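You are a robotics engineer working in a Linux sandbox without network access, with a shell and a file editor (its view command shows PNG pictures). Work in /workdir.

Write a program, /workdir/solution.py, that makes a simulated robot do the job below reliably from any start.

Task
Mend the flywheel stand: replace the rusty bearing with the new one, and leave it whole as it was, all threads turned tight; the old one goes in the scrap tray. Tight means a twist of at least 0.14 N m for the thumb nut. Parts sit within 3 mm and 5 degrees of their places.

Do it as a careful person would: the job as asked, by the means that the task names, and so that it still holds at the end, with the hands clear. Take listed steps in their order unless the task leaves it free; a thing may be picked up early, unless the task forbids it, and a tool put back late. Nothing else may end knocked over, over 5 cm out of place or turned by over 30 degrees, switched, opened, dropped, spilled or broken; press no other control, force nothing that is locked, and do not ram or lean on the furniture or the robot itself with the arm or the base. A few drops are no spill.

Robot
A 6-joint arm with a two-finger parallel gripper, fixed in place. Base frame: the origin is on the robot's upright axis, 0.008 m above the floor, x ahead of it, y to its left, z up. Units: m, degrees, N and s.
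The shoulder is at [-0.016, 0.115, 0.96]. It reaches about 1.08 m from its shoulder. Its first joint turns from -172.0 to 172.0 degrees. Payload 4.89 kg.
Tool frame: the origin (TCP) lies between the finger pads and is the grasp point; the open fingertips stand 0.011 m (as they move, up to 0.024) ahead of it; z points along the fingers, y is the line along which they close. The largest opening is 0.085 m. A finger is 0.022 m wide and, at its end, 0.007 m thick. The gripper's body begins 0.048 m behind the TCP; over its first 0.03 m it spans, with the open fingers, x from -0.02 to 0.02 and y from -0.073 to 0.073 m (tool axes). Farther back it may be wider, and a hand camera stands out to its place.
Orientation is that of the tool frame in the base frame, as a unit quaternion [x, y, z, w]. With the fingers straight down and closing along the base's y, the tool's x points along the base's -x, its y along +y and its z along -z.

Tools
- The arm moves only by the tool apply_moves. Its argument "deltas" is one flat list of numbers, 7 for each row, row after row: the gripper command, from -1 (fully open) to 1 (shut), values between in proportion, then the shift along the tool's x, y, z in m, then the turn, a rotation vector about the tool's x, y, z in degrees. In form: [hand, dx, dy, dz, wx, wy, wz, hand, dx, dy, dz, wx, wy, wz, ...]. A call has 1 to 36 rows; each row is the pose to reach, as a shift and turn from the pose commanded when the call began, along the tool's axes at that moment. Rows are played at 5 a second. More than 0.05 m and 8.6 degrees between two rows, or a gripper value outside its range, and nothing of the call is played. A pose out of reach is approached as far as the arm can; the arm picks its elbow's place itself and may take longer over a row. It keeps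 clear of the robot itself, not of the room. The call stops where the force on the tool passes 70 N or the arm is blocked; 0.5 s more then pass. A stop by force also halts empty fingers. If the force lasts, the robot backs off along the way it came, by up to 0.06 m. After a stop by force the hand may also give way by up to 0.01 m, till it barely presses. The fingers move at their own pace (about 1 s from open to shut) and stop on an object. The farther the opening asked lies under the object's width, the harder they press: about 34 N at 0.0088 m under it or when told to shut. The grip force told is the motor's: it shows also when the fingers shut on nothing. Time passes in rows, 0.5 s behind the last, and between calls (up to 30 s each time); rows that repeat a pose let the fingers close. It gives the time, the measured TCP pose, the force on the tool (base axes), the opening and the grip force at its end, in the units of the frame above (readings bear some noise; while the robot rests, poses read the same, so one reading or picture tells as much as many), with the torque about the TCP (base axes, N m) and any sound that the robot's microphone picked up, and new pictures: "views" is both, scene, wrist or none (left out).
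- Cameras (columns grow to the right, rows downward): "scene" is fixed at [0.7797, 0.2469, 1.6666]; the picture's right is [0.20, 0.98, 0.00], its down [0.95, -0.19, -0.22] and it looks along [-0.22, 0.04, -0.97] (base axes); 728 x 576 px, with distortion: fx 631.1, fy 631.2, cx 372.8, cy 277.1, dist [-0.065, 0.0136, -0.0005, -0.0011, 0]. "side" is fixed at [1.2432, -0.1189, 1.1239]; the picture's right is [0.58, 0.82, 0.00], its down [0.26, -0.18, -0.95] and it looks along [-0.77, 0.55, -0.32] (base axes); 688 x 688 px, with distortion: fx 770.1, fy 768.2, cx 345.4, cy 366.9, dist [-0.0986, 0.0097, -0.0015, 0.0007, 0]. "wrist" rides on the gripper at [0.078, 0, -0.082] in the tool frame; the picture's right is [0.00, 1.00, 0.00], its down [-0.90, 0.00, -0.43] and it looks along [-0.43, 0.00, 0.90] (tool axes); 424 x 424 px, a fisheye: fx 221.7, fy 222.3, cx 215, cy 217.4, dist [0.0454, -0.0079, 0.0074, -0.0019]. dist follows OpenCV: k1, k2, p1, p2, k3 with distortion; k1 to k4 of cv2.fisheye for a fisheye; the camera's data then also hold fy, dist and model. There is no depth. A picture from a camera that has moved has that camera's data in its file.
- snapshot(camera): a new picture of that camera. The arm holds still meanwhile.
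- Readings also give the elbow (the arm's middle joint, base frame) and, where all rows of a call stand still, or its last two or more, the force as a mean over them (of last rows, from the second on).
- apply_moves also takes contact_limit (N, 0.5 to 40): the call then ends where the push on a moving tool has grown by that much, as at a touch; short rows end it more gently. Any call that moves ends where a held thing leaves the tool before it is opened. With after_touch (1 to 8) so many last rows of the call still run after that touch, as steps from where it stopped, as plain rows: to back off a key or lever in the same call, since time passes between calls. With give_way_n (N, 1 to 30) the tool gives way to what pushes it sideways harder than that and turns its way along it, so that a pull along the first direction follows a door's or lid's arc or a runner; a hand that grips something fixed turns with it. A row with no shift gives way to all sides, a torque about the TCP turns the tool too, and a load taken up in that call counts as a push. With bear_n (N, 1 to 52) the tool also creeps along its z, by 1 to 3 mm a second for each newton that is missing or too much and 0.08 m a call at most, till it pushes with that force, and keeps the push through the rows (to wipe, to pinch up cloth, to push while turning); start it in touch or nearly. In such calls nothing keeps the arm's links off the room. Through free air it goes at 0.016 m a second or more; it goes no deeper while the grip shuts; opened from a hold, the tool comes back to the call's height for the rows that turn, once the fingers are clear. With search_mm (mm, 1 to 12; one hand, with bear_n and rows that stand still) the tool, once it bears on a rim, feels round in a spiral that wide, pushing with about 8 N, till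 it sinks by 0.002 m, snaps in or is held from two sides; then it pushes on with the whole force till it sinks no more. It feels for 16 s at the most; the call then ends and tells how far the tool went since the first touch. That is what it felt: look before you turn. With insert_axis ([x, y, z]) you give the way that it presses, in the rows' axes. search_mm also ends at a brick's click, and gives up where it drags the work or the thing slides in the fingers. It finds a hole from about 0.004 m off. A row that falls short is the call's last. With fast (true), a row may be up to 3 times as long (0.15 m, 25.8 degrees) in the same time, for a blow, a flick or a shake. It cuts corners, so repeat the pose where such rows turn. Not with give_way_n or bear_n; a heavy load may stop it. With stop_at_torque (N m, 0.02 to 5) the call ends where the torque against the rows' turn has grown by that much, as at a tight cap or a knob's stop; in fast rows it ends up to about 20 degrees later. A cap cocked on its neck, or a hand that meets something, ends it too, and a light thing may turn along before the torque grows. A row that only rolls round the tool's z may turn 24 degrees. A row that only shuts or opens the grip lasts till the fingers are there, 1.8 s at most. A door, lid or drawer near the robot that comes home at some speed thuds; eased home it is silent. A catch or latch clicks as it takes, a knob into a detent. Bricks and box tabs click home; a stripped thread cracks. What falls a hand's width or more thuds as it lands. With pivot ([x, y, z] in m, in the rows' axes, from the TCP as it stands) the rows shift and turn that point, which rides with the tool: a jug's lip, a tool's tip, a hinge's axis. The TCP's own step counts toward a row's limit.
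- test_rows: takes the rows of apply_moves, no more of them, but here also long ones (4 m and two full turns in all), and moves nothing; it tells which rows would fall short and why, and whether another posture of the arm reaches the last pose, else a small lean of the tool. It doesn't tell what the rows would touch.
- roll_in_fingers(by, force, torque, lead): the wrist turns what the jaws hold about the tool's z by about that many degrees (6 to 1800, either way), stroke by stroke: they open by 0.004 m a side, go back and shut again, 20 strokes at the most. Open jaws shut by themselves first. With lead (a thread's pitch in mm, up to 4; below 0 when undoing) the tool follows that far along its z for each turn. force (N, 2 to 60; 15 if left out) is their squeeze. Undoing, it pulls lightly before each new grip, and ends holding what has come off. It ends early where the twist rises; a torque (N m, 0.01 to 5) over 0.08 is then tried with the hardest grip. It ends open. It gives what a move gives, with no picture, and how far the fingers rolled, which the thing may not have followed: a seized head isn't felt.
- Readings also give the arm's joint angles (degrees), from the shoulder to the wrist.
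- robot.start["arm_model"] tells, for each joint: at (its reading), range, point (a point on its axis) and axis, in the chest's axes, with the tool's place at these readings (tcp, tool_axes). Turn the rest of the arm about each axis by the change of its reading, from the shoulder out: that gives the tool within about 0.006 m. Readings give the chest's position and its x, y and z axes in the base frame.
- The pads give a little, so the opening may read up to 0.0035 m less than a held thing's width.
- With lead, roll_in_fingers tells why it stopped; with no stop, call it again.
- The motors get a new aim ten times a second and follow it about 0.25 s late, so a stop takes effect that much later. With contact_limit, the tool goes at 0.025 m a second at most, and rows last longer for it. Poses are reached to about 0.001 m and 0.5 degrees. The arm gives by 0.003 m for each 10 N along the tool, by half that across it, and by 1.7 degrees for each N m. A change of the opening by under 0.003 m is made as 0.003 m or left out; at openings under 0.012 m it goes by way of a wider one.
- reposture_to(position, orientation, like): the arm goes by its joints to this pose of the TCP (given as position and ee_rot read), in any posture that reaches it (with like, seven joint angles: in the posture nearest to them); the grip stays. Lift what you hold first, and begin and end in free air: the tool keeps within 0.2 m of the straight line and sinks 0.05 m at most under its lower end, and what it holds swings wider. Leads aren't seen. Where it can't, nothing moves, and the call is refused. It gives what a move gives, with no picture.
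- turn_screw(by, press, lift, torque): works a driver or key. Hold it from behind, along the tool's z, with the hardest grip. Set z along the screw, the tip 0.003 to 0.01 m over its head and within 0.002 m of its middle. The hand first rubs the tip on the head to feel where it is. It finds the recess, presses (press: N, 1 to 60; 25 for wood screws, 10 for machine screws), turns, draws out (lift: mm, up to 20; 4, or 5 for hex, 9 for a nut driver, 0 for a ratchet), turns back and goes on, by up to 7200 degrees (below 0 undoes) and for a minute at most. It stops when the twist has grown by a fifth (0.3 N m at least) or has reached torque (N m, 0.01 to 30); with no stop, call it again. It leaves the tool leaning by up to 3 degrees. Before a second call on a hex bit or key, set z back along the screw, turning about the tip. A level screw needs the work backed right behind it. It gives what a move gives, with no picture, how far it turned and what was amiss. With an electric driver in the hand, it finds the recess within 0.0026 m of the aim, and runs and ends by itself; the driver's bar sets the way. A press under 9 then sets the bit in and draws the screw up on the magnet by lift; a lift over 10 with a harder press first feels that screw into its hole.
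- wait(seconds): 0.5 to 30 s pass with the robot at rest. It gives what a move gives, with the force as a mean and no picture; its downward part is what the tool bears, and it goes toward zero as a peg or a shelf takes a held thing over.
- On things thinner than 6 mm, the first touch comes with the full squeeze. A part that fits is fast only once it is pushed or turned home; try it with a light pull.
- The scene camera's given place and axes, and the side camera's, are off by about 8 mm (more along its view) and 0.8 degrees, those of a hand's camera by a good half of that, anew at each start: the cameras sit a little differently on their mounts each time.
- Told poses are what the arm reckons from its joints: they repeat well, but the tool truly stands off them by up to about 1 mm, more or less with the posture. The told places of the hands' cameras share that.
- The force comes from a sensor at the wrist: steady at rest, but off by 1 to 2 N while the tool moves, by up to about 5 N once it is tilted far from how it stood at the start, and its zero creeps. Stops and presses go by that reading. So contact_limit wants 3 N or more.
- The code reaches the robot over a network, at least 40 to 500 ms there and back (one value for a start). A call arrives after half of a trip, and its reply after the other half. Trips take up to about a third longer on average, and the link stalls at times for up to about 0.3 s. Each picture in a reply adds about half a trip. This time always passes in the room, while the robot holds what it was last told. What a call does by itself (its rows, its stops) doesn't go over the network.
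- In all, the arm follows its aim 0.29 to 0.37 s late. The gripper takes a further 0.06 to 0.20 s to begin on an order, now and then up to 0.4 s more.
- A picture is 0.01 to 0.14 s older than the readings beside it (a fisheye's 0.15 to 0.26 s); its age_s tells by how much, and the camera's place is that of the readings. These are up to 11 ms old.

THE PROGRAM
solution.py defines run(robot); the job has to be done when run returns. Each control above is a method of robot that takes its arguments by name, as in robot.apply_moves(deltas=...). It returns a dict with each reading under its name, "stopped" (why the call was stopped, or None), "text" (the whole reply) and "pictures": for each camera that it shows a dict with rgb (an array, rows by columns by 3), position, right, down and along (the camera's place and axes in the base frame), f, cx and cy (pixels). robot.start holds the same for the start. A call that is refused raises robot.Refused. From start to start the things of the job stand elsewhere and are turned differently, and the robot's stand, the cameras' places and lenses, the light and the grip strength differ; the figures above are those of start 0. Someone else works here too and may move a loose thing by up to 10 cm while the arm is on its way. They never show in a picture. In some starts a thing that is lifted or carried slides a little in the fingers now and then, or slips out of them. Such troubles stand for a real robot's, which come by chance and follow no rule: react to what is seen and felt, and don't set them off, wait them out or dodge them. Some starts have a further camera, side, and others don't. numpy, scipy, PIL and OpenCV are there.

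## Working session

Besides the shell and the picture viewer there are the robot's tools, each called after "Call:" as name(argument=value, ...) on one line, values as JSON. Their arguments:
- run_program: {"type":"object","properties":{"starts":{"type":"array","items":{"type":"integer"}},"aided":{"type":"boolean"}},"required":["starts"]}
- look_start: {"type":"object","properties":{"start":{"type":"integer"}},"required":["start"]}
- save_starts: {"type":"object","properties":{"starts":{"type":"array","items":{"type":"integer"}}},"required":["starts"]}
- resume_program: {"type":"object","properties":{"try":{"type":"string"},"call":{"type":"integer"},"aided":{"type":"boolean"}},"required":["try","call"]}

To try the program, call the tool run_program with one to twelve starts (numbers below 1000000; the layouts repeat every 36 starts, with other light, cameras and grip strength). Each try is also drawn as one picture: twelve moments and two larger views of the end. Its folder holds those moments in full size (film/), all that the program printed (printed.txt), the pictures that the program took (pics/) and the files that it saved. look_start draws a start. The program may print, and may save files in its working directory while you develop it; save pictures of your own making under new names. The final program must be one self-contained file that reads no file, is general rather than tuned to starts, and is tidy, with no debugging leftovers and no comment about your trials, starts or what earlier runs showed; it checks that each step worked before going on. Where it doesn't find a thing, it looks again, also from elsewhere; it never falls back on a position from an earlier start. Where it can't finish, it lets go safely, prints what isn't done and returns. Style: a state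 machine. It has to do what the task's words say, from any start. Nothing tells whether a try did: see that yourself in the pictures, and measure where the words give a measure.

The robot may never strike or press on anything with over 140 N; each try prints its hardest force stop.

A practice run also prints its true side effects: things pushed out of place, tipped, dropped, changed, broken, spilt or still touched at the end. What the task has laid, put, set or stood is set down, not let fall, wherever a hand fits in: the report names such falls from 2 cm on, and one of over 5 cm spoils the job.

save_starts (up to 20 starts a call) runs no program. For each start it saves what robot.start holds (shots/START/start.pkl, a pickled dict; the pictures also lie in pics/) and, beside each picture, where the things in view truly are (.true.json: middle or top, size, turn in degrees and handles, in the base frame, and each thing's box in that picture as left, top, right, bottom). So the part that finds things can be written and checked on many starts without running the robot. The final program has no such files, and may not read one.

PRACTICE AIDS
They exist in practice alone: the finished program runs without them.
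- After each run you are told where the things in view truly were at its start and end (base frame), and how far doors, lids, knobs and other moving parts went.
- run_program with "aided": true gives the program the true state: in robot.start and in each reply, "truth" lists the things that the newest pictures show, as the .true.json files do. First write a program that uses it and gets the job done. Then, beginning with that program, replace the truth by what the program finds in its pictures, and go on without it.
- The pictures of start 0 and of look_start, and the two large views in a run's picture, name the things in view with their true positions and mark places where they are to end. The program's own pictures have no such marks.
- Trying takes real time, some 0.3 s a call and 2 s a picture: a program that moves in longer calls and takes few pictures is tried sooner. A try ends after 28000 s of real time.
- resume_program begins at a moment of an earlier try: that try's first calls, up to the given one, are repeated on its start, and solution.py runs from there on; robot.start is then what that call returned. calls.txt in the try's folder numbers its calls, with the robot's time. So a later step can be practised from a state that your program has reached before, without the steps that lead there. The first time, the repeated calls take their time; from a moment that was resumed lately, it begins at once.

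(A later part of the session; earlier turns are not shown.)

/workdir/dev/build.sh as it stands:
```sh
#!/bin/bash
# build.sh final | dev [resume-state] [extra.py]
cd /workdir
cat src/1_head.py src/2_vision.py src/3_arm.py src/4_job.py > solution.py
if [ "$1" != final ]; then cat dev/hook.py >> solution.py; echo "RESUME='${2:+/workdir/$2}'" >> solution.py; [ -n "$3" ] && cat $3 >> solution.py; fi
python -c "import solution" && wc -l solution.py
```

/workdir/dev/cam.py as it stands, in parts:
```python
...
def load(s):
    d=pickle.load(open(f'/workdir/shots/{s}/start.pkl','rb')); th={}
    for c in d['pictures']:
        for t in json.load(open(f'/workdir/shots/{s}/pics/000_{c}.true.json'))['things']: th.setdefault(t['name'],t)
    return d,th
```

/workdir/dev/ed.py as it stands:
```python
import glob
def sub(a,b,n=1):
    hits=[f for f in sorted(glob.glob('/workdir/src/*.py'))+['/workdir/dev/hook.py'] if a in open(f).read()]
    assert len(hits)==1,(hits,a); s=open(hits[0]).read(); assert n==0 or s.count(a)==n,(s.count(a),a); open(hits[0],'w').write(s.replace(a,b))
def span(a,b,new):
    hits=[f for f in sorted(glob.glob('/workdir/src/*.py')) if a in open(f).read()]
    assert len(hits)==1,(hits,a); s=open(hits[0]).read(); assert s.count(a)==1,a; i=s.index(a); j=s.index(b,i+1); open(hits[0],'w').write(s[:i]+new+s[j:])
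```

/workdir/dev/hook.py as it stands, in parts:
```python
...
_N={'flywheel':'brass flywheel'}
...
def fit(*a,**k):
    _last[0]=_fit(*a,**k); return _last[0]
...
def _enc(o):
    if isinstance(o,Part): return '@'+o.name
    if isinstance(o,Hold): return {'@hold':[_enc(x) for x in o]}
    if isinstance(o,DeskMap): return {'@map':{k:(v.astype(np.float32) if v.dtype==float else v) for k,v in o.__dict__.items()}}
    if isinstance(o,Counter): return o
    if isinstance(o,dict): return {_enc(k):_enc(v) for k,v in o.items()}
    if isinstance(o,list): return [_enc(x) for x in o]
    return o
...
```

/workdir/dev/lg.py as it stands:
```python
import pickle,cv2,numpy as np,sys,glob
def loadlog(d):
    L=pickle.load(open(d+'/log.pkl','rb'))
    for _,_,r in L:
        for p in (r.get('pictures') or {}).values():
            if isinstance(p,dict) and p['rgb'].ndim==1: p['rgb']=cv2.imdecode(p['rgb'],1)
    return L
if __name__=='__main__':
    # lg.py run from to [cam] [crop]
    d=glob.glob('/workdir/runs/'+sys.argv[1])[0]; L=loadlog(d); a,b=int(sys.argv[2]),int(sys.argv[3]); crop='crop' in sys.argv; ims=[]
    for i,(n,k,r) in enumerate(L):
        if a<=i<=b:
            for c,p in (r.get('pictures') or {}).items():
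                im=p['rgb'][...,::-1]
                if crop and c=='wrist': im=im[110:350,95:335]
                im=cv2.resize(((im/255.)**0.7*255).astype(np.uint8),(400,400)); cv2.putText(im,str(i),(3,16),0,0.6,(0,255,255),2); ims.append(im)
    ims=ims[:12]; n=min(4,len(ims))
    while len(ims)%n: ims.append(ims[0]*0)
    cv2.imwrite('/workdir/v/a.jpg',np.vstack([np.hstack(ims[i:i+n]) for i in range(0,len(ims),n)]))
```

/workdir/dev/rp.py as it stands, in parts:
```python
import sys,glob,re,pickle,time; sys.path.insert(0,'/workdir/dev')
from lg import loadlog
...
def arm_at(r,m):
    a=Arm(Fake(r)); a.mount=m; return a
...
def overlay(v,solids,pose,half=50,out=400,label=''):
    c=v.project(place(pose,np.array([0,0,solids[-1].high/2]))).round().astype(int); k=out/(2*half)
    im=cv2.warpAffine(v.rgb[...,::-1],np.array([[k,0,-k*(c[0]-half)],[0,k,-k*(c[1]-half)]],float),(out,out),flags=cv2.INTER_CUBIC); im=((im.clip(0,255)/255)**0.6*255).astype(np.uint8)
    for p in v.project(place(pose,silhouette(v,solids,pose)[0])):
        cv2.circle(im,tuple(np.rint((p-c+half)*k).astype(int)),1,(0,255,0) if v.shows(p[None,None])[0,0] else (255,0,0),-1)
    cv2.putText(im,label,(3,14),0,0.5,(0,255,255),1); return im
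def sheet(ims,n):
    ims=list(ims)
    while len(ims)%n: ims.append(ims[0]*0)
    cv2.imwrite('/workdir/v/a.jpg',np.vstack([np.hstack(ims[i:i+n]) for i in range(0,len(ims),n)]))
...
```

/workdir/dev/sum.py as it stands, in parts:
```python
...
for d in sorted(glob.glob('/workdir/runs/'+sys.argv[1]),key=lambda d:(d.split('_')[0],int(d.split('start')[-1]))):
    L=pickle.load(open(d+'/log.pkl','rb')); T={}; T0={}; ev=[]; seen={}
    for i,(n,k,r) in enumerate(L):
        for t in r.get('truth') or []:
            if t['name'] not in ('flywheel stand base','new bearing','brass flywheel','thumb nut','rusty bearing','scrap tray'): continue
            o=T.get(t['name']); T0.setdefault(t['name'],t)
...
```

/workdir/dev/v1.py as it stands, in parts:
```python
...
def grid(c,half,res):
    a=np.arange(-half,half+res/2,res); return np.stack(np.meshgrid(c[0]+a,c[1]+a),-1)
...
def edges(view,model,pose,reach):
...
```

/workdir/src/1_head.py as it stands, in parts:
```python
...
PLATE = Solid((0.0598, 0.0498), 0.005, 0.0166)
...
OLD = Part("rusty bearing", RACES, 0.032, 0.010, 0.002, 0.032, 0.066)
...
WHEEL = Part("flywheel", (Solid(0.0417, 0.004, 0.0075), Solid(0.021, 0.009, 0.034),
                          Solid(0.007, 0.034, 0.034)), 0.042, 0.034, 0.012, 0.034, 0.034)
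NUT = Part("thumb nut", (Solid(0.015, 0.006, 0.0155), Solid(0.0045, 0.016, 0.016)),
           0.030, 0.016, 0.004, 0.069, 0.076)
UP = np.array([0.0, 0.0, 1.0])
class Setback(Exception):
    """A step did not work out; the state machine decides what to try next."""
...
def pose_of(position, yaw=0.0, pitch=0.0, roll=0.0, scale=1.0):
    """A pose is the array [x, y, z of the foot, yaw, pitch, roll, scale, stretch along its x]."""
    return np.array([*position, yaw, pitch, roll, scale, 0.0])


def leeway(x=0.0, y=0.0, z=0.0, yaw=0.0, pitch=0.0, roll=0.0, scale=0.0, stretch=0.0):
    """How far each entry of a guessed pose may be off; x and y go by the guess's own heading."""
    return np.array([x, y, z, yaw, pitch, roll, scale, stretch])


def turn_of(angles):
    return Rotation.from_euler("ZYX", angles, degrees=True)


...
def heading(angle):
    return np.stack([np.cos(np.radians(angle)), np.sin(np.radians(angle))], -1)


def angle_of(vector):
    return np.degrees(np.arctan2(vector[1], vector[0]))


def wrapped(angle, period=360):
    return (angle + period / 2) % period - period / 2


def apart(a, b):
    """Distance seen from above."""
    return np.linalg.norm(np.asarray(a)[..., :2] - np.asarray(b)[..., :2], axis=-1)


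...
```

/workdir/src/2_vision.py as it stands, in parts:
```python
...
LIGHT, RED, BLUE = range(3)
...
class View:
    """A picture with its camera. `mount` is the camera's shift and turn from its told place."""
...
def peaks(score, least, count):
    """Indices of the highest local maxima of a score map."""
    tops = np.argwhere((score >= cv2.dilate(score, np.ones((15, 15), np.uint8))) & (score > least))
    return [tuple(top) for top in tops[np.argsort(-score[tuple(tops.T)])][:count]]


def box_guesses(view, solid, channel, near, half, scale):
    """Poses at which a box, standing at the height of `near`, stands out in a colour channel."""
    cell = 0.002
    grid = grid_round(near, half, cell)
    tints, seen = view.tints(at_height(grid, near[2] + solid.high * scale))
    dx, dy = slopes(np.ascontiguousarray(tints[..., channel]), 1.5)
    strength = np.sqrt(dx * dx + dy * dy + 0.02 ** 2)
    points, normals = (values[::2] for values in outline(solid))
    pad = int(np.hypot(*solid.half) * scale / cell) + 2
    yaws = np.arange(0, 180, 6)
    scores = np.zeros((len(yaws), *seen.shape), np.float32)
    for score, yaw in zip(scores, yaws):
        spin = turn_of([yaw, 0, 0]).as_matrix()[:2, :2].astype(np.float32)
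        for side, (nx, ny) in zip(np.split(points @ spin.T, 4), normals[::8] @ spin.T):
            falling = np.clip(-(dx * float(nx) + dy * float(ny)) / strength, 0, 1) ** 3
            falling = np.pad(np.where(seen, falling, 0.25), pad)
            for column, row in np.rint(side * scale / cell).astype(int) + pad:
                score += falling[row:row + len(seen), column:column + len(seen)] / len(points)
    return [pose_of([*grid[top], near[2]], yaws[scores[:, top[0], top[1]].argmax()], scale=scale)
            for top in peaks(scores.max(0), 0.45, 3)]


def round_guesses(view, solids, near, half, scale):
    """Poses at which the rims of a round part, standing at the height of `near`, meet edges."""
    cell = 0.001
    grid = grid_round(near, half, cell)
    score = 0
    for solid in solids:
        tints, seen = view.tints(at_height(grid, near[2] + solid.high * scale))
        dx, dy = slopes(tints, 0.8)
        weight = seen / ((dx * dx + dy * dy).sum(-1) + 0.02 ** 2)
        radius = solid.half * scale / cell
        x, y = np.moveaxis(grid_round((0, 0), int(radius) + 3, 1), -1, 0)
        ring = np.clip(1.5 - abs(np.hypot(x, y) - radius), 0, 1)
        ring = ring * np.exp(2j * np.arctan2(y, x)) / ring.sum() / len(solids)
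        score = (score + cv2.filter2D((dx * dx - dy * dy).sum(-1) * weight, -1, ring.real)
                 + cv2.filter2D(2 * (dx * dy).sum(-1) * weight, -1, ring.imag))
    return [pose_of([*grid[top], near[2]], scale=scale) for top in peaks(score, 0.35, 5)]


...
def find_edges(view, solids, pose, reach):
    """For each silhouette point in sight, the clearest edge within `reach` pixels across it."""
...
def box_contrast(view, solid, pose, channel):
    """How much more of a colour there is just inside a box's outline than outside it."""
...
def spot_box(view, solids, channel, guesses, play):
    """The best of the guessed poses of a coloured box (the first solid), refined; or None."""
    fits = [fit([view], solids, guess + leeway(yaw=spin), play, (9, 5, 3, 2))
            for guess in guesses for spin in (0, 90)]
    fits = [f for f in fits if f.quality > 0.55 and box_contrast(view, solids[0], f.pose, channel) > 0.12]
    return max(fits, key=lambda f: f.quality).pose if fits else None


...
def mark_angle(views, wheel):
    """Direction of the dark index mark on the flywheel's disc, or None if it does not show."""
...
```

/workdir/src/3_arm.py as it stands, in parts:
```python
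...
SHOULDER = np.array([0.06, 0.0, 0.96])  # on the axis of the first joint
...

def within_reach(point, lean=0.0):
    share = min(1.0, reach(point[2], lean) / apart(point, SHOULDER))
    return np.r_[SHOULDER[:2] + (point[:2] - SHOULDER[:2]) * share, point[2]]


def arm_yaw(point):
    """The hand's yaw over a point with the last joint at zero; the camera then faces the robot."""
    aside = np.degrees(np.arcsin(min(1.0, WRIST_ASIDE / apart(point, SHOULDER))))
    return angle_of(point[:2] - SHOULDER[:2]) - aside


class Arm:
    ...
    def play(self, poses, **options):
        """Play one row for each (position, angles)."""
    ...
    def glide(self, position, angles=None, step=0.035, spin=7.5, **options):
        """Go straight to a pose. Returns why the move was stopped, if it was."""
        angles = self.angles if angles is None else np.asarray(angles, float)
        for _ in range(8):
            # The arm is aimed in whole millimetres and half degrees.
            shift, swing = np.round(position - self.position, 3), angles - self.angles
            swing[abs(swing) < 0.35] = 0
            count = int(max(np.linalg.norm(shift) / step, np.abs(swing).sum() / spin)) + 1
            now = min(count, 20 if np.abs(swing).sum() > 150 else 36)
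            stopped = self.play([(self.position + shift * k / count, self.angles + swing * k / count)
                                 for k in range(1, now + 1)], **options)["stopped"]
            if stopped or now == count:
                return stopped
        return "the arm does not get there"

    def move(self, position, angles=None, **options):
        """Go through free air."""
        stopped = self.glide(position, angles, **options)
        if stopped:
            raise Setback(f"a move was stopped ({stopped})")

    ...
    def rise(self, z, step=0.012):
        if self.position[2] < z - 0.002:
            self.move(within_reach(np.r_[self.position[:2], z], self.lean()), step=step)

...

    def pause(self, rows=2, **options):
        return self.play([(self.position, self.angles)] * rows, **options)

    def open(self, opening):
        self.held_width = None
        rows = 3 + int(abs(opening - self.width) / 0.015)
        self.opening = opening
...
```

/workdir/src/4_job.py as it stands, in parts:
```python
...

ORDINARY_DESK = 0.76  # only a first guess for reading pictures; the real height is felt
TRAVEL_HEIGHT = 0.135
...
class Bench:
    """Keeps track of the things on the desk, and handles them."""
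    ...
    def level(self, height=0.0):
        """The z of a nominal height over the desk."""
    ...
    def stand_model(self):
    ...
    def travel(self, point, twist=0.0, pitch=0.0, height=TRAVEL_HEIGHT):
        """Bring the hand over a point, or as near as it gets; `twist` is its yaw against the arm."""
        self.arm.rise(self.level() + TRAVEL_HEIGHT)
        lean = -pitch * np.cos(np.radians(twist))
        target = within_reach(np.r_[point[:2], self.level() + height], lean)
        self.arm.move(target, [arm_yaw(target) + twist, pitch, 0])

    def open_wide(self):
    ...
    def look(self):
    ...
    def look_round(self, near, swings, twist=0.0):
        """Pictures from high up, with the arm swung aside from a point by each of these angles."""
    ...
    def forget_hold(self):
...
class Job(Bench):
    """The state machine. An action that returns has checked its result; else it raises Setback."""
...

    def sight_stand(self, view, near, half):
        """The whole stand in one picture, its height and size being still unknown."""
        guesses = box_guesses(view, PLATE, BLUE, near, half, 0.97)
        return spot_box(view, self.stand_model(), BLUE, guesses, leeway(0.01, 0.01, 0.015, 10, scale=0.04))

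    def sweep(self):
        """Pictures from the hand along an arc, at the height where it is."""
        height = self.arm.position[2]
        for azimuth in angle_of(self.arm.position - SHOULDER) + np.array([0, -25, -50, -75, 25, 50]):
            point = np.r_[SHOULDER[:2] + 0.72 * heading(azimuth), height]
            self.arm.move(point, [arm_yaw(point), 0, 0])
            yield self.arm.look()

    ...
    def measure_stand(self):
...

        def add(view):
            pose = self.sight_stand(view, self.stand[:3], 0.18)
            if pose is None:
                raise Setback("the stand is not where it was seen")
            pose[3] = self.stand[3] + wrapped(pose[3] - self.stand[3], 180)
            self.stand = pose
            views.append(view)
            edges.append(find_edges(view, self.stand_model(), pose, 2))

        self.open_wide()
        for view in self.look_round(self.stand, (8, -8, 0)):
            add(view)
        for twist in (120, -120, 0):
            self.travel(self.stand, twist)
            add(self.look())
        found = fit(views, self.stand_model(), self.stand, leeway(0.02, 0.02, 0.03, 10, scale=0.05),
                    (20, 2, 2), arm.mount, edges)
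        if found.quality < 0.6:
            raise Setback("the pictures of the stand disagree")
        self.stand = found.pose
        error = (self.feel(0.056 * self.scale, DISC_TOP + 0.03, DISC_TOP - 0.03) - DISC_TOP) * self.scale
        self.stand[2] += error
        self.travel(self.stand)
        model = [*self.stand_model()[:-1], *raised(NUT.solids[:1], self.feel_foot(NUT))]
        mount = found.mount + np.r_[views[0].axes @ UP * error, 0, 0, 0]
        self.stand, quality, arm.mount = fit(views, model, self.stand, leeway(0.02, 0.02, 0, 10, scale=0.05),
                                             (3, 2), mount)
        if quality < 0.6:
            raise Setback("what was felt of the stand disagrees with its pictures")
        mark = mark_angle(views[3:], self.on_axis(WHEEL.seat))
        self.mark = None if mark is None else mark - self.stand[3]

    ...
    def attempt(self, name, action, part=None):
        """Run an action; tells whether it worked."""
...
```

View /workdir/v/a.jpg

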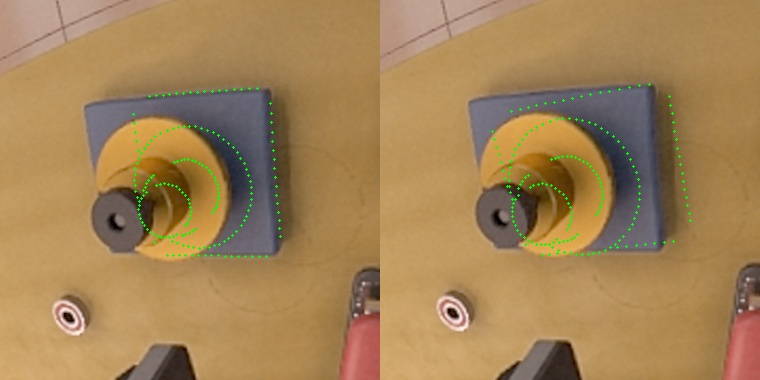

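```bash
cd /workdir && cat > /tmp/e.py <<'E'
import sys; sys.path.insert(0,'/workdir/dev')
from ed import *
span('''    return [pose_of([*grid[top], near[2]], yaws[scores''','''def round_guesses''','''    guesses = []
    for top in peaks(scores.max(0), 0.45, 3):
        # With some sides hidden, the box may as well lie crosswise, and a little aside.
        best = yaws[scores[:, top[0], top[1]].argmax()]
        for yaw in (best, (best + 90) % 180):
            score = scores[yaw // 6] * (apart(grid, grid[top]) < 0.022)
            guesses.append(pose_of([*grid.reshape(-1, 2)[score.argmax()], near[2]], yaw, scale=scale))
    return guesses


''')
sub('''    fits = [fit([view], solids, guess + leeway(yaw=spin), play, (9, 5, 3, 2))
            for guess in guesses for spin in (0, 90)]
''','''    fits = [fit([view], solids, guess, play, (9, 5, 3, 2)) for guess in guesses]
''')
sub('''def within_reach(point, lean=0.0):
    share''','''def within_reach(point, angles):
    """The point, or the nearest one that the TCP gets to with the hand at these angles."""
    outward = heading(angle_of(point - SHOULDER))
    lean = np.degrees(np.arcsin(turn_of(angles).apply(-UP)[:2] @ outward))
    share''')
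span('''            stopped = self.play([(self.position + shift''','''            if stopped or now == count''','''            poses = [(self.position + shift * k / count, self.angles + swing * k / count)
                     for k in range(1, count + 1)]
            poses[:-1] = [(within_reach(*pose), pose[1]) for pose in poses[:-1]]
            stopped = self.play(poses[:now], **options)["stopped"]
''')
span('''            self.move(within_reach(np.r_[self.position[:2], z], self.lean())''','''    def pause''','''            self.move(within_reach(np.r_[self.position[:2], z], self.angles), step=step)

''')
sub('''        lean = -pitch * np.cos(np.radians(twist))
        target = within_reach(np.r_[point[:2], self.level() + height], lean)
        self.arm.move(target, [arm_yaw(target) + twist, pitch, 0])
''','''        angles = [arm_yaw(point) + twist, pitch, 0]
        self.arm.move(within_reach(np.r_[point[:2], self.level() + height], angles), angles)
''')
span('''        def add(view):''','''        self.stand = found.pose''','''        def add(view):
            pose = self.sight_stand(view, self.stand[:3], 0.18, [self.stand])
            if pose is not None:
                pose[3] = self.stand[3] + wrapped(pose[3] - self.stand[3], 180)
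                self.stand = pose
                views.append(view)
                edges.append(find_edges(view, self.stand_model(), pose, 2))

        self.open_wide()
        for view in self.look_round(self.stand, (8, -8, 0)):
            add(view)
        for twist in (120, -120, 0) if views else ():
            self.travel(self.stand, twist)
            add(self.look())
        if len(views) < 4:
            raise Setback("the stand is not where it was seen")
        found = fit(views, self.stand_model(), self.stand, leeway(0.02, 0.02, 0.03, 10, scale=0.05),
                    (20, 2, 2), arm.mount, edges)
        if found.quality < 0.6:
            raise Setback("the pictures of the stand disagree")
''')
sub('''    def sight_stand(self, view, near, half):''','''    def sight_stand(self, view, near, half, hints=()):''')
sub('''        guesses = box_guesses(view, PLATE, BLUE, near, half, 0.97)''','''        guesses = [*hints, *box_guesses(view, PLATE, BLUE, near, half, 0.97)]''')
sub('mark_angle(views[3:], ','mark_angle(views[-3:], ')
E
python /tmp/e.py && dev/build.sh dev && cat > dev/t10.py <<'E'
from rp import *
b=Job.__new__(Job); b.stack=[OLD,WHEEL,NUT]; out=[]
for d in sorted(glob.glob('/workdir/runs/01[1467]_*')):
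    L=pickle.load(open(d+'/log.pkl','rb')); k=0; T=None; q=[]
    for n,kw,r in L[:16]:
        for t in r.get('truth') or []:
            if t['name']=='flywheel stand base': T=t
        for c,p in (r.get('pictures') or {}).items():
            if n=='start' or T is None: continue
            p['rgb']=cv2.imdecode(p['rgb'],1) if p['rgb'].ndim==1 else p['rgb']
            v=arm_at(r,np.zeros(6)).look() if c=='wrist' else View(p)
            pose=b.sight_stand(v,np.r_[T['centre'][:2],0.76],0.18)
            q.append('--' if pose is None else '%d'%(100*fit([v],b.stand_model(),pose,leeway(0.0001),(2,)).quality)+('!' if abs(wrapped(pose[3]-T['yaw'],180))>5 else ''))
    out.append(d[-10:].replace('_start','/')+' '+' '.join(q))
print(' | '.join(out))
E
cd dev && python t10.py
```

```text
1340 solution.pyTraceback (most recent call last):
  File "/workdir/dev/t10.py", line 5, in <module>
    for n,kw,r in L[:16]:
        ^^^^^^
ValueError: not enough values to unpack (expected 3, got 2)
```

```bash
cd /workdir/dev && sed -i 's/01\[1467\]/01[467]/' t10.py && python t10.py; cd ..; for s in 15 24; do grep -B3 -A1 -E '^!! (pu|fe)' runs/017_start$s/dev.txt | sed -E 's/ +/ /g' | cut -c1-150; grep -E '^# (locate|feel)' runs/017_start$s/dev.txt | sed -E 's/ +/ /g' | cut -c1-60 | tr '\n' ';'; done; grep -h -E 'again|locate new' runs/017_start19/dev.txt | cut -c1-150
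```

```text
014/0 80 86 86 93 87 96 93 | 014/1 87 90 91 96 86 96 96 | 14/14 94 89 88 97 90 97 95 | 14/16 90 91 87 97 86 89 89 | 14/23 89 95 92 95 85 95 91 | 014/8 86 96 91 87 90 97 93 | 16/10 93 94 91 95 80 89 87 | 016/2 91 97 88 92 90 95 94 | 016/4 96 97 84 94 89 97 91 | 016/5 83 94 89 95 84 92 92 | 016/6 93 96 89 90 85 92 89 | 016/7 88 93 93 92 90 97 96 | 17/11 89 88 75 87 75 88 77 90 | 17/12 96 90 88 96 89 96 94 | 17/13 89 94 91 92 89 95 92 | 17/15 86 91 91 95 91 96 97 | 17/17 90 93 88 95 87 96 93 | 17/19 91 94 88 93 87 90 91 | 17/20 92 91 90 91 89 96 89 | 17/22 95 97 88 95 86 92 93 | 17/23 89 94 90 95 86 92 93 | 17/24 88 91 88 95 91 -- -- | 17/25 91 93 87 92 85 88 88 | 17/26 85 93 85 91 87 93 90
# held new bearing [ 0.2 -0. -24.8] pitch -0.1 ERR [0.1 0.5 1. ] mm true yaw 100.0 tilt 0
== put on the bearing call 129 real 405
 130 t467 mv10 [790. 435.5 854.6] [21.6 -0.2 -0.2] j6 0.3 F [-0.1, -0.1, -0.5] Tz -0.02 w17.6 0.1 stopped in row 7: the held thing left the tool
!! put on the bearing: a part slipped out of the fingers
== fetch the new bearing call 130 real 406
--
 189 t570 mv1 {'contact_limit': 8} [854.4 342.2 819.4] [14.3 -0.1 -0.1] j6 0.2 F [-0.4, 0.3, 0.6] Tz 0.0 w52.5 0.1 
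 190 t572 mv2 {'views': 'wrist'} [854.4 342.2 819.3] [14.3 -0.1 -0.1] j6 0.2 F [-0.22, 0.14, 0.61] Tz -0.01 w52.5 0.1 
# again flywheel q 0.13 [1.2 0.6 1.4]
!! fetch the flywheel: the flywheel is no longer where it was
== fetch the flywheel call 190 real 481
# feel 40.9;# feel 85.5;# feel 85.5;# feel 67.9;# feel 41.9;# locate new bearing [0.7903 0.4349 0.76 0. 0. 0. 0.9451 0. ;# locate new bearing [0.7914 0.4331 0.76 0. 0. 0. 0.9425 0. ;# feel 74.8;# locate flywheel [0.8539 0.3422 0.76 0. 0. 0. 0.9312 0. ] N;# locate flywheel [0.9369 0.3725 0.76 0. 0. 0. 0.9465 0. ] N;# feel 68.1;# locate thumb nut [0.7109 0.4023 0.76 0. 0. 0. 0.9394 0. ] ;# feel 93.3;# feel 85.0; 103 t374 mv5 {'contact_limit': 5} [271.1 835. 821.6] [66.8 -0.2 0.1] j6 0.0 F [0.3, 1.1, -0.3] Tz 0.02 w43.5 0.0 
 104 t376 mv6 [271.5 834.8 821.9] [66.9 -0.3 0.2] j6 -0.1 F [1.74, 0.27, 0.1] Tz 0.04 w30.3 45.2 
 105 t380 mv16 {'contact_limit': 30} [271.3 835.8 882.1] [66.7 -0.3 0.2] j6 0.0 F [0.3, 0.4, -0.6] Tz -0.01 w18.4 0.1 stopped in row 16: the held thin
!! pull the old bearing: a part slipped out of the fingers
== pull the old bearing call 105 real 313
--
 201 t554 mv9 [481.5 793.6 899.5] [53.3 -0.1 0.2] j6 0.1 F [0.9, 1.2, -5.6] Tz -0.01 w40.1 44.5 
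 202 t556 mv7 [319.7 826.5 900.3] [63.3 -0.1 -0.1] j6 0.3 F [0.9, 1.1, -0.4] Tz 0.0 w28.9 0.1 stopped in row 6: the held thing left the tool
!! heard thud
!! put on the flywheel: a part slipped out of the fingers
== fetch the flywheel call 202 real 445
# feel 29.7;# feel 85.6;# feel 85.7;# feel 68.2;# feel 42.3;# feel 76.5;# locate new bearing [0.3705 0.7734 0.7652 0. 0. 0. 0.9716 0;# feel 76.0;# locate flywheel [0.481 0.7932 0.7652 0. 0. 0. 0.9574 0. ] ;# locate flywheel [0.3838 0.8093 0.7652 0. 0. 0. 0.959 0. ] ;# feel 68.2;# locate thumb nut [0.0159 0.8251 0.7652 0. 0. 0. 0.9562 0. ;# feel 91.5;# feel 85.0;== survey again call 60 real 265
# again scrap tray q 0.86 [1.3 0.3 1.6]
# locate new bearing [ 0.2309  0.7859  0.764   0.     -3.5793  7.3867  0.9651  0.    ] None ERR [ 0.9  2.9 -1. ] mm true yaw -69.0 tilt 0
# again new bearing q 0.47 [ 0.1  0.1 -0.7]
# locate new bearing [0.2302 0.7848 0.7654 0.     0.     0.     0.9702 0.    ] None ERR [0.2 1.8 0.4] mm true yaw -69.0 tilt 0
# again new bearing q 0.90 [ 0.2 -0.  -0.2]
# again flywheel q 0.73 [-0.5 -0.1  1.1]
# again thumb nut q 0.98 [-0.2 -0.3  1.1]
== check the scrap again call 267 real 687
```

```bash
cd /workdir/dev && cat > /tmp/a.py <<'E'
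import sys; sys.path.insert(0,'/workdir/dev')
from rp import *
L=loadlog('/workdir/runs/017_start24'); b=Bench.__new__(Bench); b.stack=[OLD,WHEEL,NUT]; ims=[]
for i in [i for i in range(2,16) if L[i][2].get('pictures')][-2:]:
  v=arm_at(L[i][2],np.zeros(6)).look()
  for g in box_guesses(v,PLATE,BLUE,np.array([0.271,0.835,0.76]),0.18,0.97)[:2]:
        f=fit([v],b.stand_model(),g,leeway(0.01, 0.01, 0.015, 10, scale=0.04),(9,5,3,2)); print(g[:4]*1000,f.pose*1000,f.quality,box_contrast(v,PLATE,f.pose,BLUE)); ims.append(overlay(v,b.stand_model(),f.pose,100,380))
sheet(ims,4)
E
python /tmp/a.py
```

```text
[267. 839. 760.   0.] [ 268.5  841.   761.1 1188.9    0.     0.   972.7    0. ] 0.39615657925605774 0.45177585
[  259.   835.   760. 90000.] [  267.8   833.    746.5 91251.7     0.      0.    936.8     0. ] 0.33613070845603943 0.44306284
[  253.   837.   760. 90000.] [  253.2   841.2   755.6 90916.5     0.      0.    957.1     0. ] 0.33622199296951294 0.46923366
[263. 835. 760.   0.] [ 264.7  832.5  761.6 1071.     0.     0.   974.5    0. ] 0.36112403869628906 0.44753993
```

View /workdir/v/a.jpg

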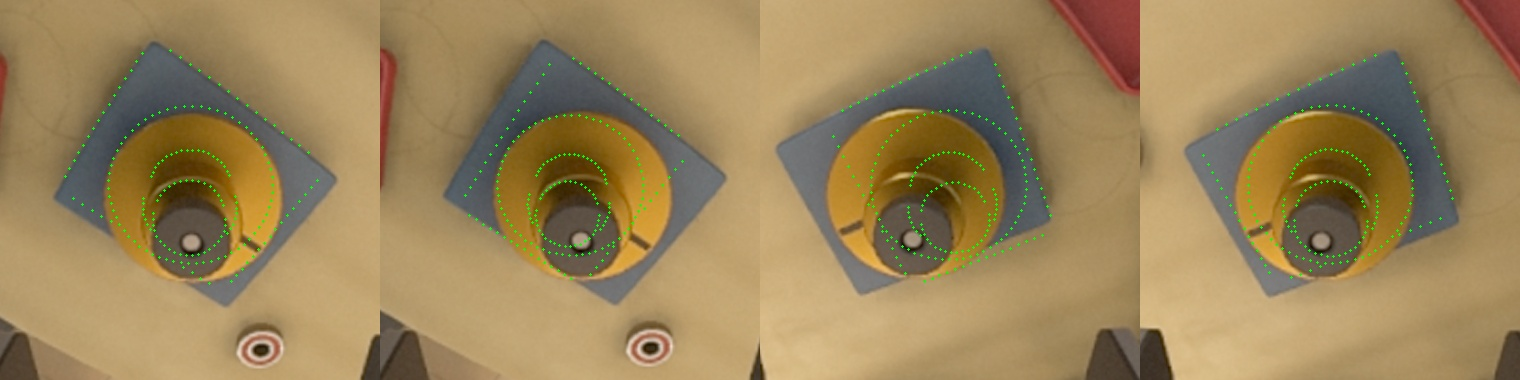

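```bash
cd /workdir && cat > /tmp/e.py <<'E'
import sys; sys.path.insert(0,'/workdir/dev')
from ed import *
span('''        guesses = [*hints, *box_guesses''','''    def sweep''','''        for rise in (0, 0.015, -0.015):
            guesses = [*hints, *box_guesses(view, PLATE, BLUE, near + UP * rise, half, 0.97)]
            pose = spot_box(view, self.stand_model(), BLUE, guesses, leeway(0.01, 0.01, 0.015, 10, scale=0.04))
            if pose is not None:
                return pose
        return None

''')
E
python /tmp/e.py; cat > dev/drop.py <<'E'
def EXTRA(job,rec):
    import json
    part=job.hold.part; arm=job.arm
    for d,ang in json.load(open('/workdir/dev/drops.json')):
        p=job.stand[:2]+d/1000*heading(job.stand[3]+ang)
        job.travel(p); arm.open(arm.width+0.006); job.forget_hold(); job.open_wide()
        for tw in (0,100,-100):
            job.travel(p,tw); job.look()
        t=rec.truth.get(_N.get(part.name,part.name))
        print('drop',d,ang,'call',rec.n,((np.array(t['centre'])-job.stand[:3])*1000).round(),'tilt',t['tilt'])
        _pk.dump(('withdraw',_enc({k:v for k,v in job.__dict__.items() if k not in('robot','arm','STATES')}),{k:v for k,v in arm.__dict__.items() if k in('mount','opening','held_width')}),open('state%d.pkl'%rec.n,'wb'))
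        if not any(job.attempt('f',Job.fetch,part) for _ in range(TRIES)): return
        if abs(job.hold.pitch)>2: job.attempt('f',Job.fetch,part)
TRIES=1
E
grep '== put on' runs/017_start22/dev.txt; echo '[[62,0],[3,0],[45,90],[33,0],[22,180],[9,0],[14,90]]' > dev/drops.json
```

```text
== put on the bearing call 129 real 388
== put on the flywheel call 178 real 447
== put on the nut call 213 real 495
```

```bash
cd /workdir && dev/build.sh dev runs/017_start22/state178.pkl dev/drop.py
```

```text
1358 solution.py
```

Call:
resume_program(try="017_start22", call=178, aided=true)

```text
start 22: the program ran to its end; ended at 611 s after 35 calls; force stops 0; side effects: none; picture: runs/018_start22/film.png
truly, at the start (base frame, m): flywheel stand base middle [0.752, 0.484, 0.803], turned -89.0 degrees; new bearing middle [0.786, 0.271, 0.768], turned 67.0 degrees; brass flywheel middle [0.752, 0.484, 0.813], turned -89.0 degrees; thumb nut middle [0.752, 0.484, 0.839], turned -133.0 degrees; scrap top [0.526, 0.571, 0.767], turned -34.0 degrees
truly, at the end (base frame, m): flywheel stand base middle [0.752, 0.484, 0.803], turned -89.0 degrees; new bearing middle [0.752, 0.484, 0.799], turned 83.0 degrees; brass flywheel middle [0.766, 0.629, 0.789], turned 103.0 degrees; thumb nut middle [0.745, 0.352, 0.771], turned -142.0 degrees; rusty bearing middle [0.527, 0.573, 0.772], turned -150.0 degrees; scrap top [0.526, 0.571, 0.767], turned -34.0 degrees; filament spool middle [0.552, 0.804, 0.824], turned -22.0 degrees; filament spool middle [0.552, 0.804, 0.783], turned -42.0 degrees; filament spool middle [0.652, 0.713, 0.783], turned -2.0 degrees; scrap tray middle [0.526, 0.571, 0.773], turned -34.0 degrees; stapler arm middle [0.688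, 0.63, 0.804], turned to -0.0 degrees (shut 0.0, open 9.0); filament printer start button middle [0.736, 0.768, 0.797], slid to -0.0 (shut 0.0, open 0.002); stapler middle [0.686, 0.629, 0.779], turned 30.0 degrees; filament printer switch middle [0.776, 0.73, 0.797], turned to -11.0 degrees (shut -11.0, open 11.0); plywood offcut middle [0.788, 0.669, 0.766], turned 33.0 degrees; filament printer middle [0.787, 0.928, 0.983], turned -42.0 degrees
truly, parts that move: stapler arm turns from 0 (shut) to 9 (open) degrees: -0 at the start, -0 to -0 on the way, -0 at the end; pencil sharpener crank turns from 0 (shut) to 360 (open) degrees: 0 at the start, 0 to 0 on the way, 0 at the end; pencil clamp slides from 0 (shut) to 20 (open) mm: 20 at the start, 20 to 20 on the way, 20 at the end; filament printer switch turns from -11 (shut) to 11 (open) degrees: -11 at the start, -11 to -11 on the way, -11 at the end; filament printer start button slides from 0 (shut) to 2 (open) mm: -0 at the start, -0 to -0 on the way, -0 at the end; battery test button slides from 0 (shut) to 2 (open) mm: -0 at the start, -0 to -0 on the way, -0 at the end; pens drawer slides from 0 (shut) to 404 (open) mm: 0 at the start, 0 to 0 on the way, 0 at the end; calculator clear key slides from 0 (shut) to 2 (open) mm: -0 at the start, -0 to -0 on the way, -0 at the end
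drop 62 0 call 189 [ 14. 146.  25.] tilt 129
f: the flywheel is nowhere to be seen
```

```bash
cd /workdir && python dev/lg.py 018_start22 1 16
```

```text
(no output)
```

View /workdir/v/a.jpg

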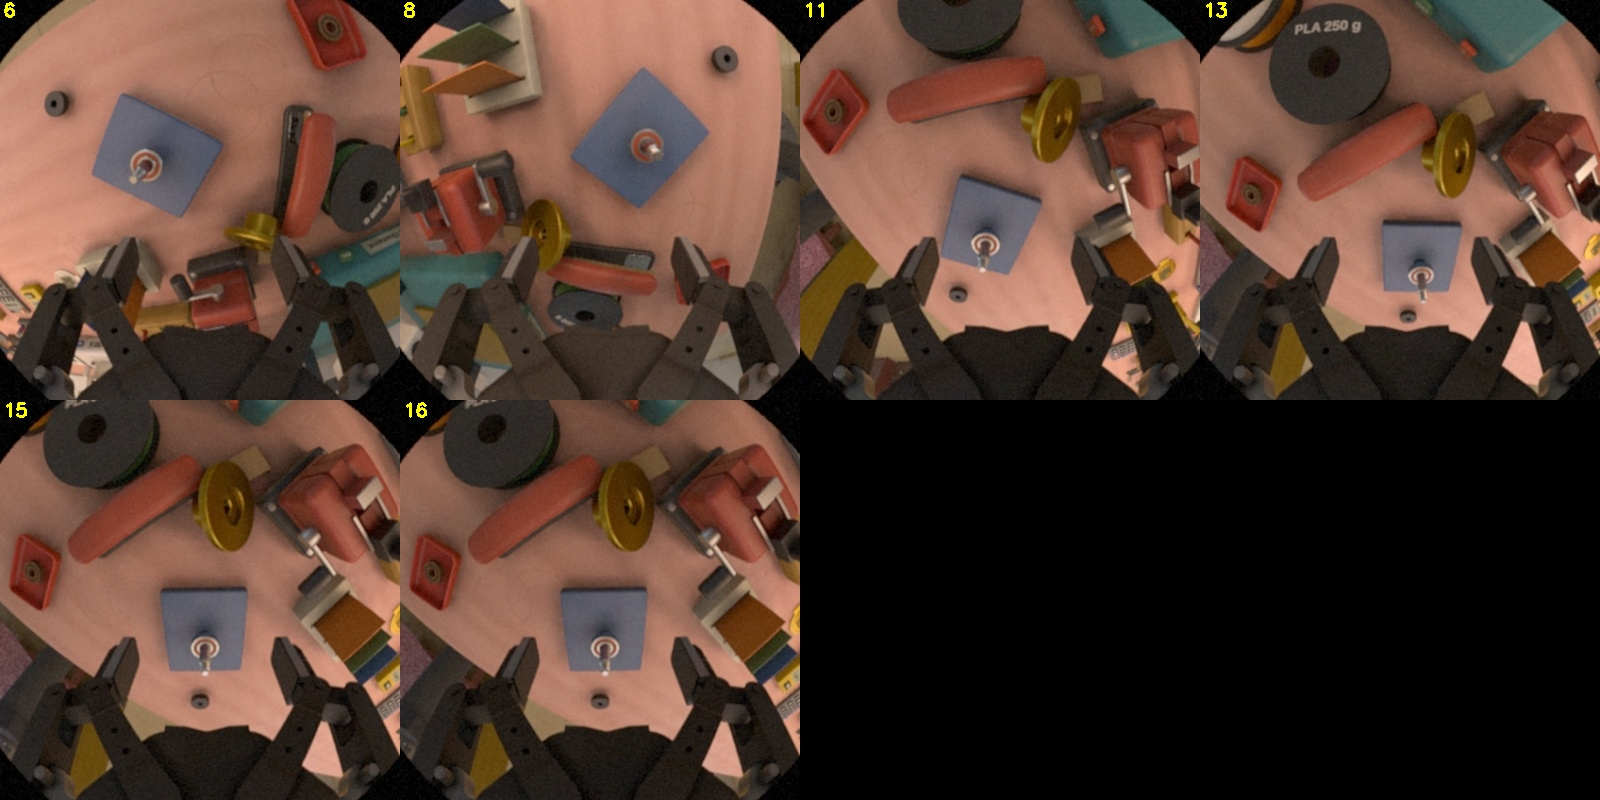

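```bash
cd /workdir && echo '[[130,180],[140,170],[125,200],[0,0],[50,180],[33,180]]' > dev/drops.json && dev/build.sh dev runs/017_start22/state213.pkl dev/drop.py
```

```text
1358 solution.py
```

Call:
resume_program(try="017_start22", call=213, aided=true)

```text
start 22: the program ran to its end; ended at 689 s after 42 calls; force stops 0; side effects: fw nut on the floor; picture: runs/019_start22/film.png
truly, at the start (base frame, m): flywheel stand base middle [0.752, 0.484, 0.803], turned -89.0 degrees; new bearing middle [0.786, 0.271, 0.768], turned 67.0 degrees; brass flywheel middle [0.752, 0.484, 0.813], turned -89.0 degrees; thumb nut middle [0.752, 0.484, 0.839], turned -133.0 degrees; scrap top [0.526, 0.571, 0.767], turned -34.0 degrees
truly, at the end (base frame, m): 
truly, parts that move: pencil sharpener crank turns from 0 (shut) to 360 (open) degrees: 0 at the start, 0 to 0 on the way, 0 at the end; battery test button slides from 0 (shut) to 2 (open) mm: -0 at the start, -0 to -0 on the way, -0 at the end; pencil clamp slides from 0 (shut) to 20 (open) mm: 20 at the start, 20 to 20 on the way, 20 at the end; stapler arm turns from 0 (shut) to 9 (open) degrees: -0 at the start, -0 to -0 on the way, -0 at the end
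drop 130 180 call 224 [ -72. -318. -658.] tilt 131
f: the thumb nut cannot be made out
```

```bash
cd /workdir && ls && wc -l src/*.py && cat src/1_head.py
```

```text
dev
pics
runs
shots
solution.py
src
src_v1
start0
summ.py
v
  121 src/1_head.py
  331 src/2_vision.py
  164 src/3_arm.py
  622 src/4_job.py
 1238 total
"""Mend the flywheel stand: swap its rusty bearing for the new one.

A state machine (class Job) takes off the thumb nut and the flywheel, parks both on the desk, pulls
the rusty bearing and lays it in the scrap tray, presses the new one home, puts the flywheel back
and tightens the nut. Things are found by their outlines, heights are felt, and every state checks
its own result. Lengths are in metres, angles in degrees, forces in newtons.
"""
from collections import Counter, namedtuple

import cv2
import numpy as np
from scipy.optimize import least_squares
from scipy.spatial.transform import Rotation

# ---------------------------------------------------------------------------------------------
# Shapes, at nominal size. Their common scale and all their places are measured in each run.
# ---------------------------------------------------------------------------------------------

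# An upright cylinder (half = radius) or box (half = half sides). With low == high: a mere rim.
Solid = namedtuple("Solid", "half low high")

# width: where it is gripped; tips: height of the fingertips over its foot when gripped;
# seat: height of its foot over the desk when in place; rest: the same when just set on the spindle.
Part = namedtuple("Part", "name solids width height tips seat rest")

PLATE = Solid((0.0598, 0.0498), 0.005, 0.0166)
PLATE_TOP = 0.018
DISC_TOP = 0.042
SPINDLE_TOP = 0.082
SHAFT_WIDTH = 0.012
THREAD_PITCH_MM = 1.25
TRAY = Solid((0.041, 0.041), 0.003, 0.018)
TRAY_FLOOR = 0.004

RACES = (Solid(0.016, 0.0005, 0.0098), Solid(0.013, 0.01, 0.01), Solid(0.0088, 0.01, 0.01),
         Solid(0.006, 0.01, 0.01))
OLD = Part("rusty bearing", RACES, 0.032, 0.010, 0.002, 0.032, 0.066)
NEW = Part("new bearing", RACES, 0.032, 0.010, 0.002, 0.032, 0.066)
WHEEL = Part("flywheel", (Solid(0.0417, 0.004, 0.0075), Solid(0.021, 0.009, 0.034),
                          Solid(0.007, 0.034, 0.034)), 0.042, 0.034, 0.012, 0.034, 0.034)
NUT = Part("thumb nut", (Solid(0.015, 0.006, 0.0155), Solid(0.0045, 0.016, 0.016)),
           0.030, 0.016, 0.004, 0.069, 0.076)

UP = np.array([0.0, 0.0, 1.0])


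class Setback(Exception):
    """A step did not work out; the state machine decides what to try next."""


class Dropped(Setback):
    """The part that was in the fingers has left them."""


def pose_of(position, yaw=0.0, pitch=0.0, roll=0.0, scale=1.0):
    """A pose is the array [x, y, z of the foot, yaw, pitch, roll, scale, stretch along its x]."""
    return np.array([*position, yaw, pitch, roll, scale, 0.0])


def leeway(x=0.0, y=0.0, z=0.0, yaw=0.0, pitch=0.0, roll=0.0, scale=0.0, stretch=0.0):
    """How far each entry of a guessed pose may be off; x and y go by the guess's own heading."""
    return np.array([x, y, z, yaw, pitch, roll, scale, stretch])


def turn_of(angles):
    return Rotation.from_euler("ZYX", angles, degrees=True)


def place(pose, points):
    size = pose[6] * np.array([1 + pose[7], 1 - pose[7], 1])
    return pose[:3] + turn_of(pose[3:6]).apply(points * size)


def axis_of(pose):
    return turn_of(pose[3:6]).apply(UP)


def tilt_of(pose):
    return np.degrees(np.arccos(np.clip(axis_of(pose)[2], -1, 1)))


def heading(angle):
    return np.stack([np.cos(np.radians(angle)), np.sin(np.radians(angle))], -1)


def angle_of(vector):
    return np.degrees(np.arctan2(vector[1], vector[0]))


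def wrapped(angle, period=360):
    return (angle + period / 2) % period - period / 2


def apart(a, b):
    """Distance seen from above."""
    return np.linalg.norm(np.asarray(a)[..., :2] - np.asarray(b)[..., :2], axis=-1)


def raised(solids, height):
    return tuple(Solid(s.half, s.low + height, s.high + height) for s in solids)


def outline(solid):
    """Points round a solid, seen from above, and their outward normals."""
    if np.isscalar(solid.half):
        normals = heading(np.linspace(0, 360, int(np.clip(solid.half * 2400, 16, 64)), False))
        return normals * solid.half, normals
    normals = np.repeat([[1.0, 0], [0, 1], [-1, 0], [0, -1]], 16, 0)
    along = np.tile(np.linspace(-0.82, 0.82, 16), 4)[:, None]
    return (normals + along * normals[:, ::-1]) * solid.half, normals


def at_height(points, z):
    return np.concatenate([points, np.full((*points.shape[:-1], 1), z)], -1)


def grid_round(centre, half, cell):
    steps = np.arange(-half, half + cell / 2, cell)
    return np.stack(np.meshgrid(centre[0] + steps, centre[1] + steps), -1)
```

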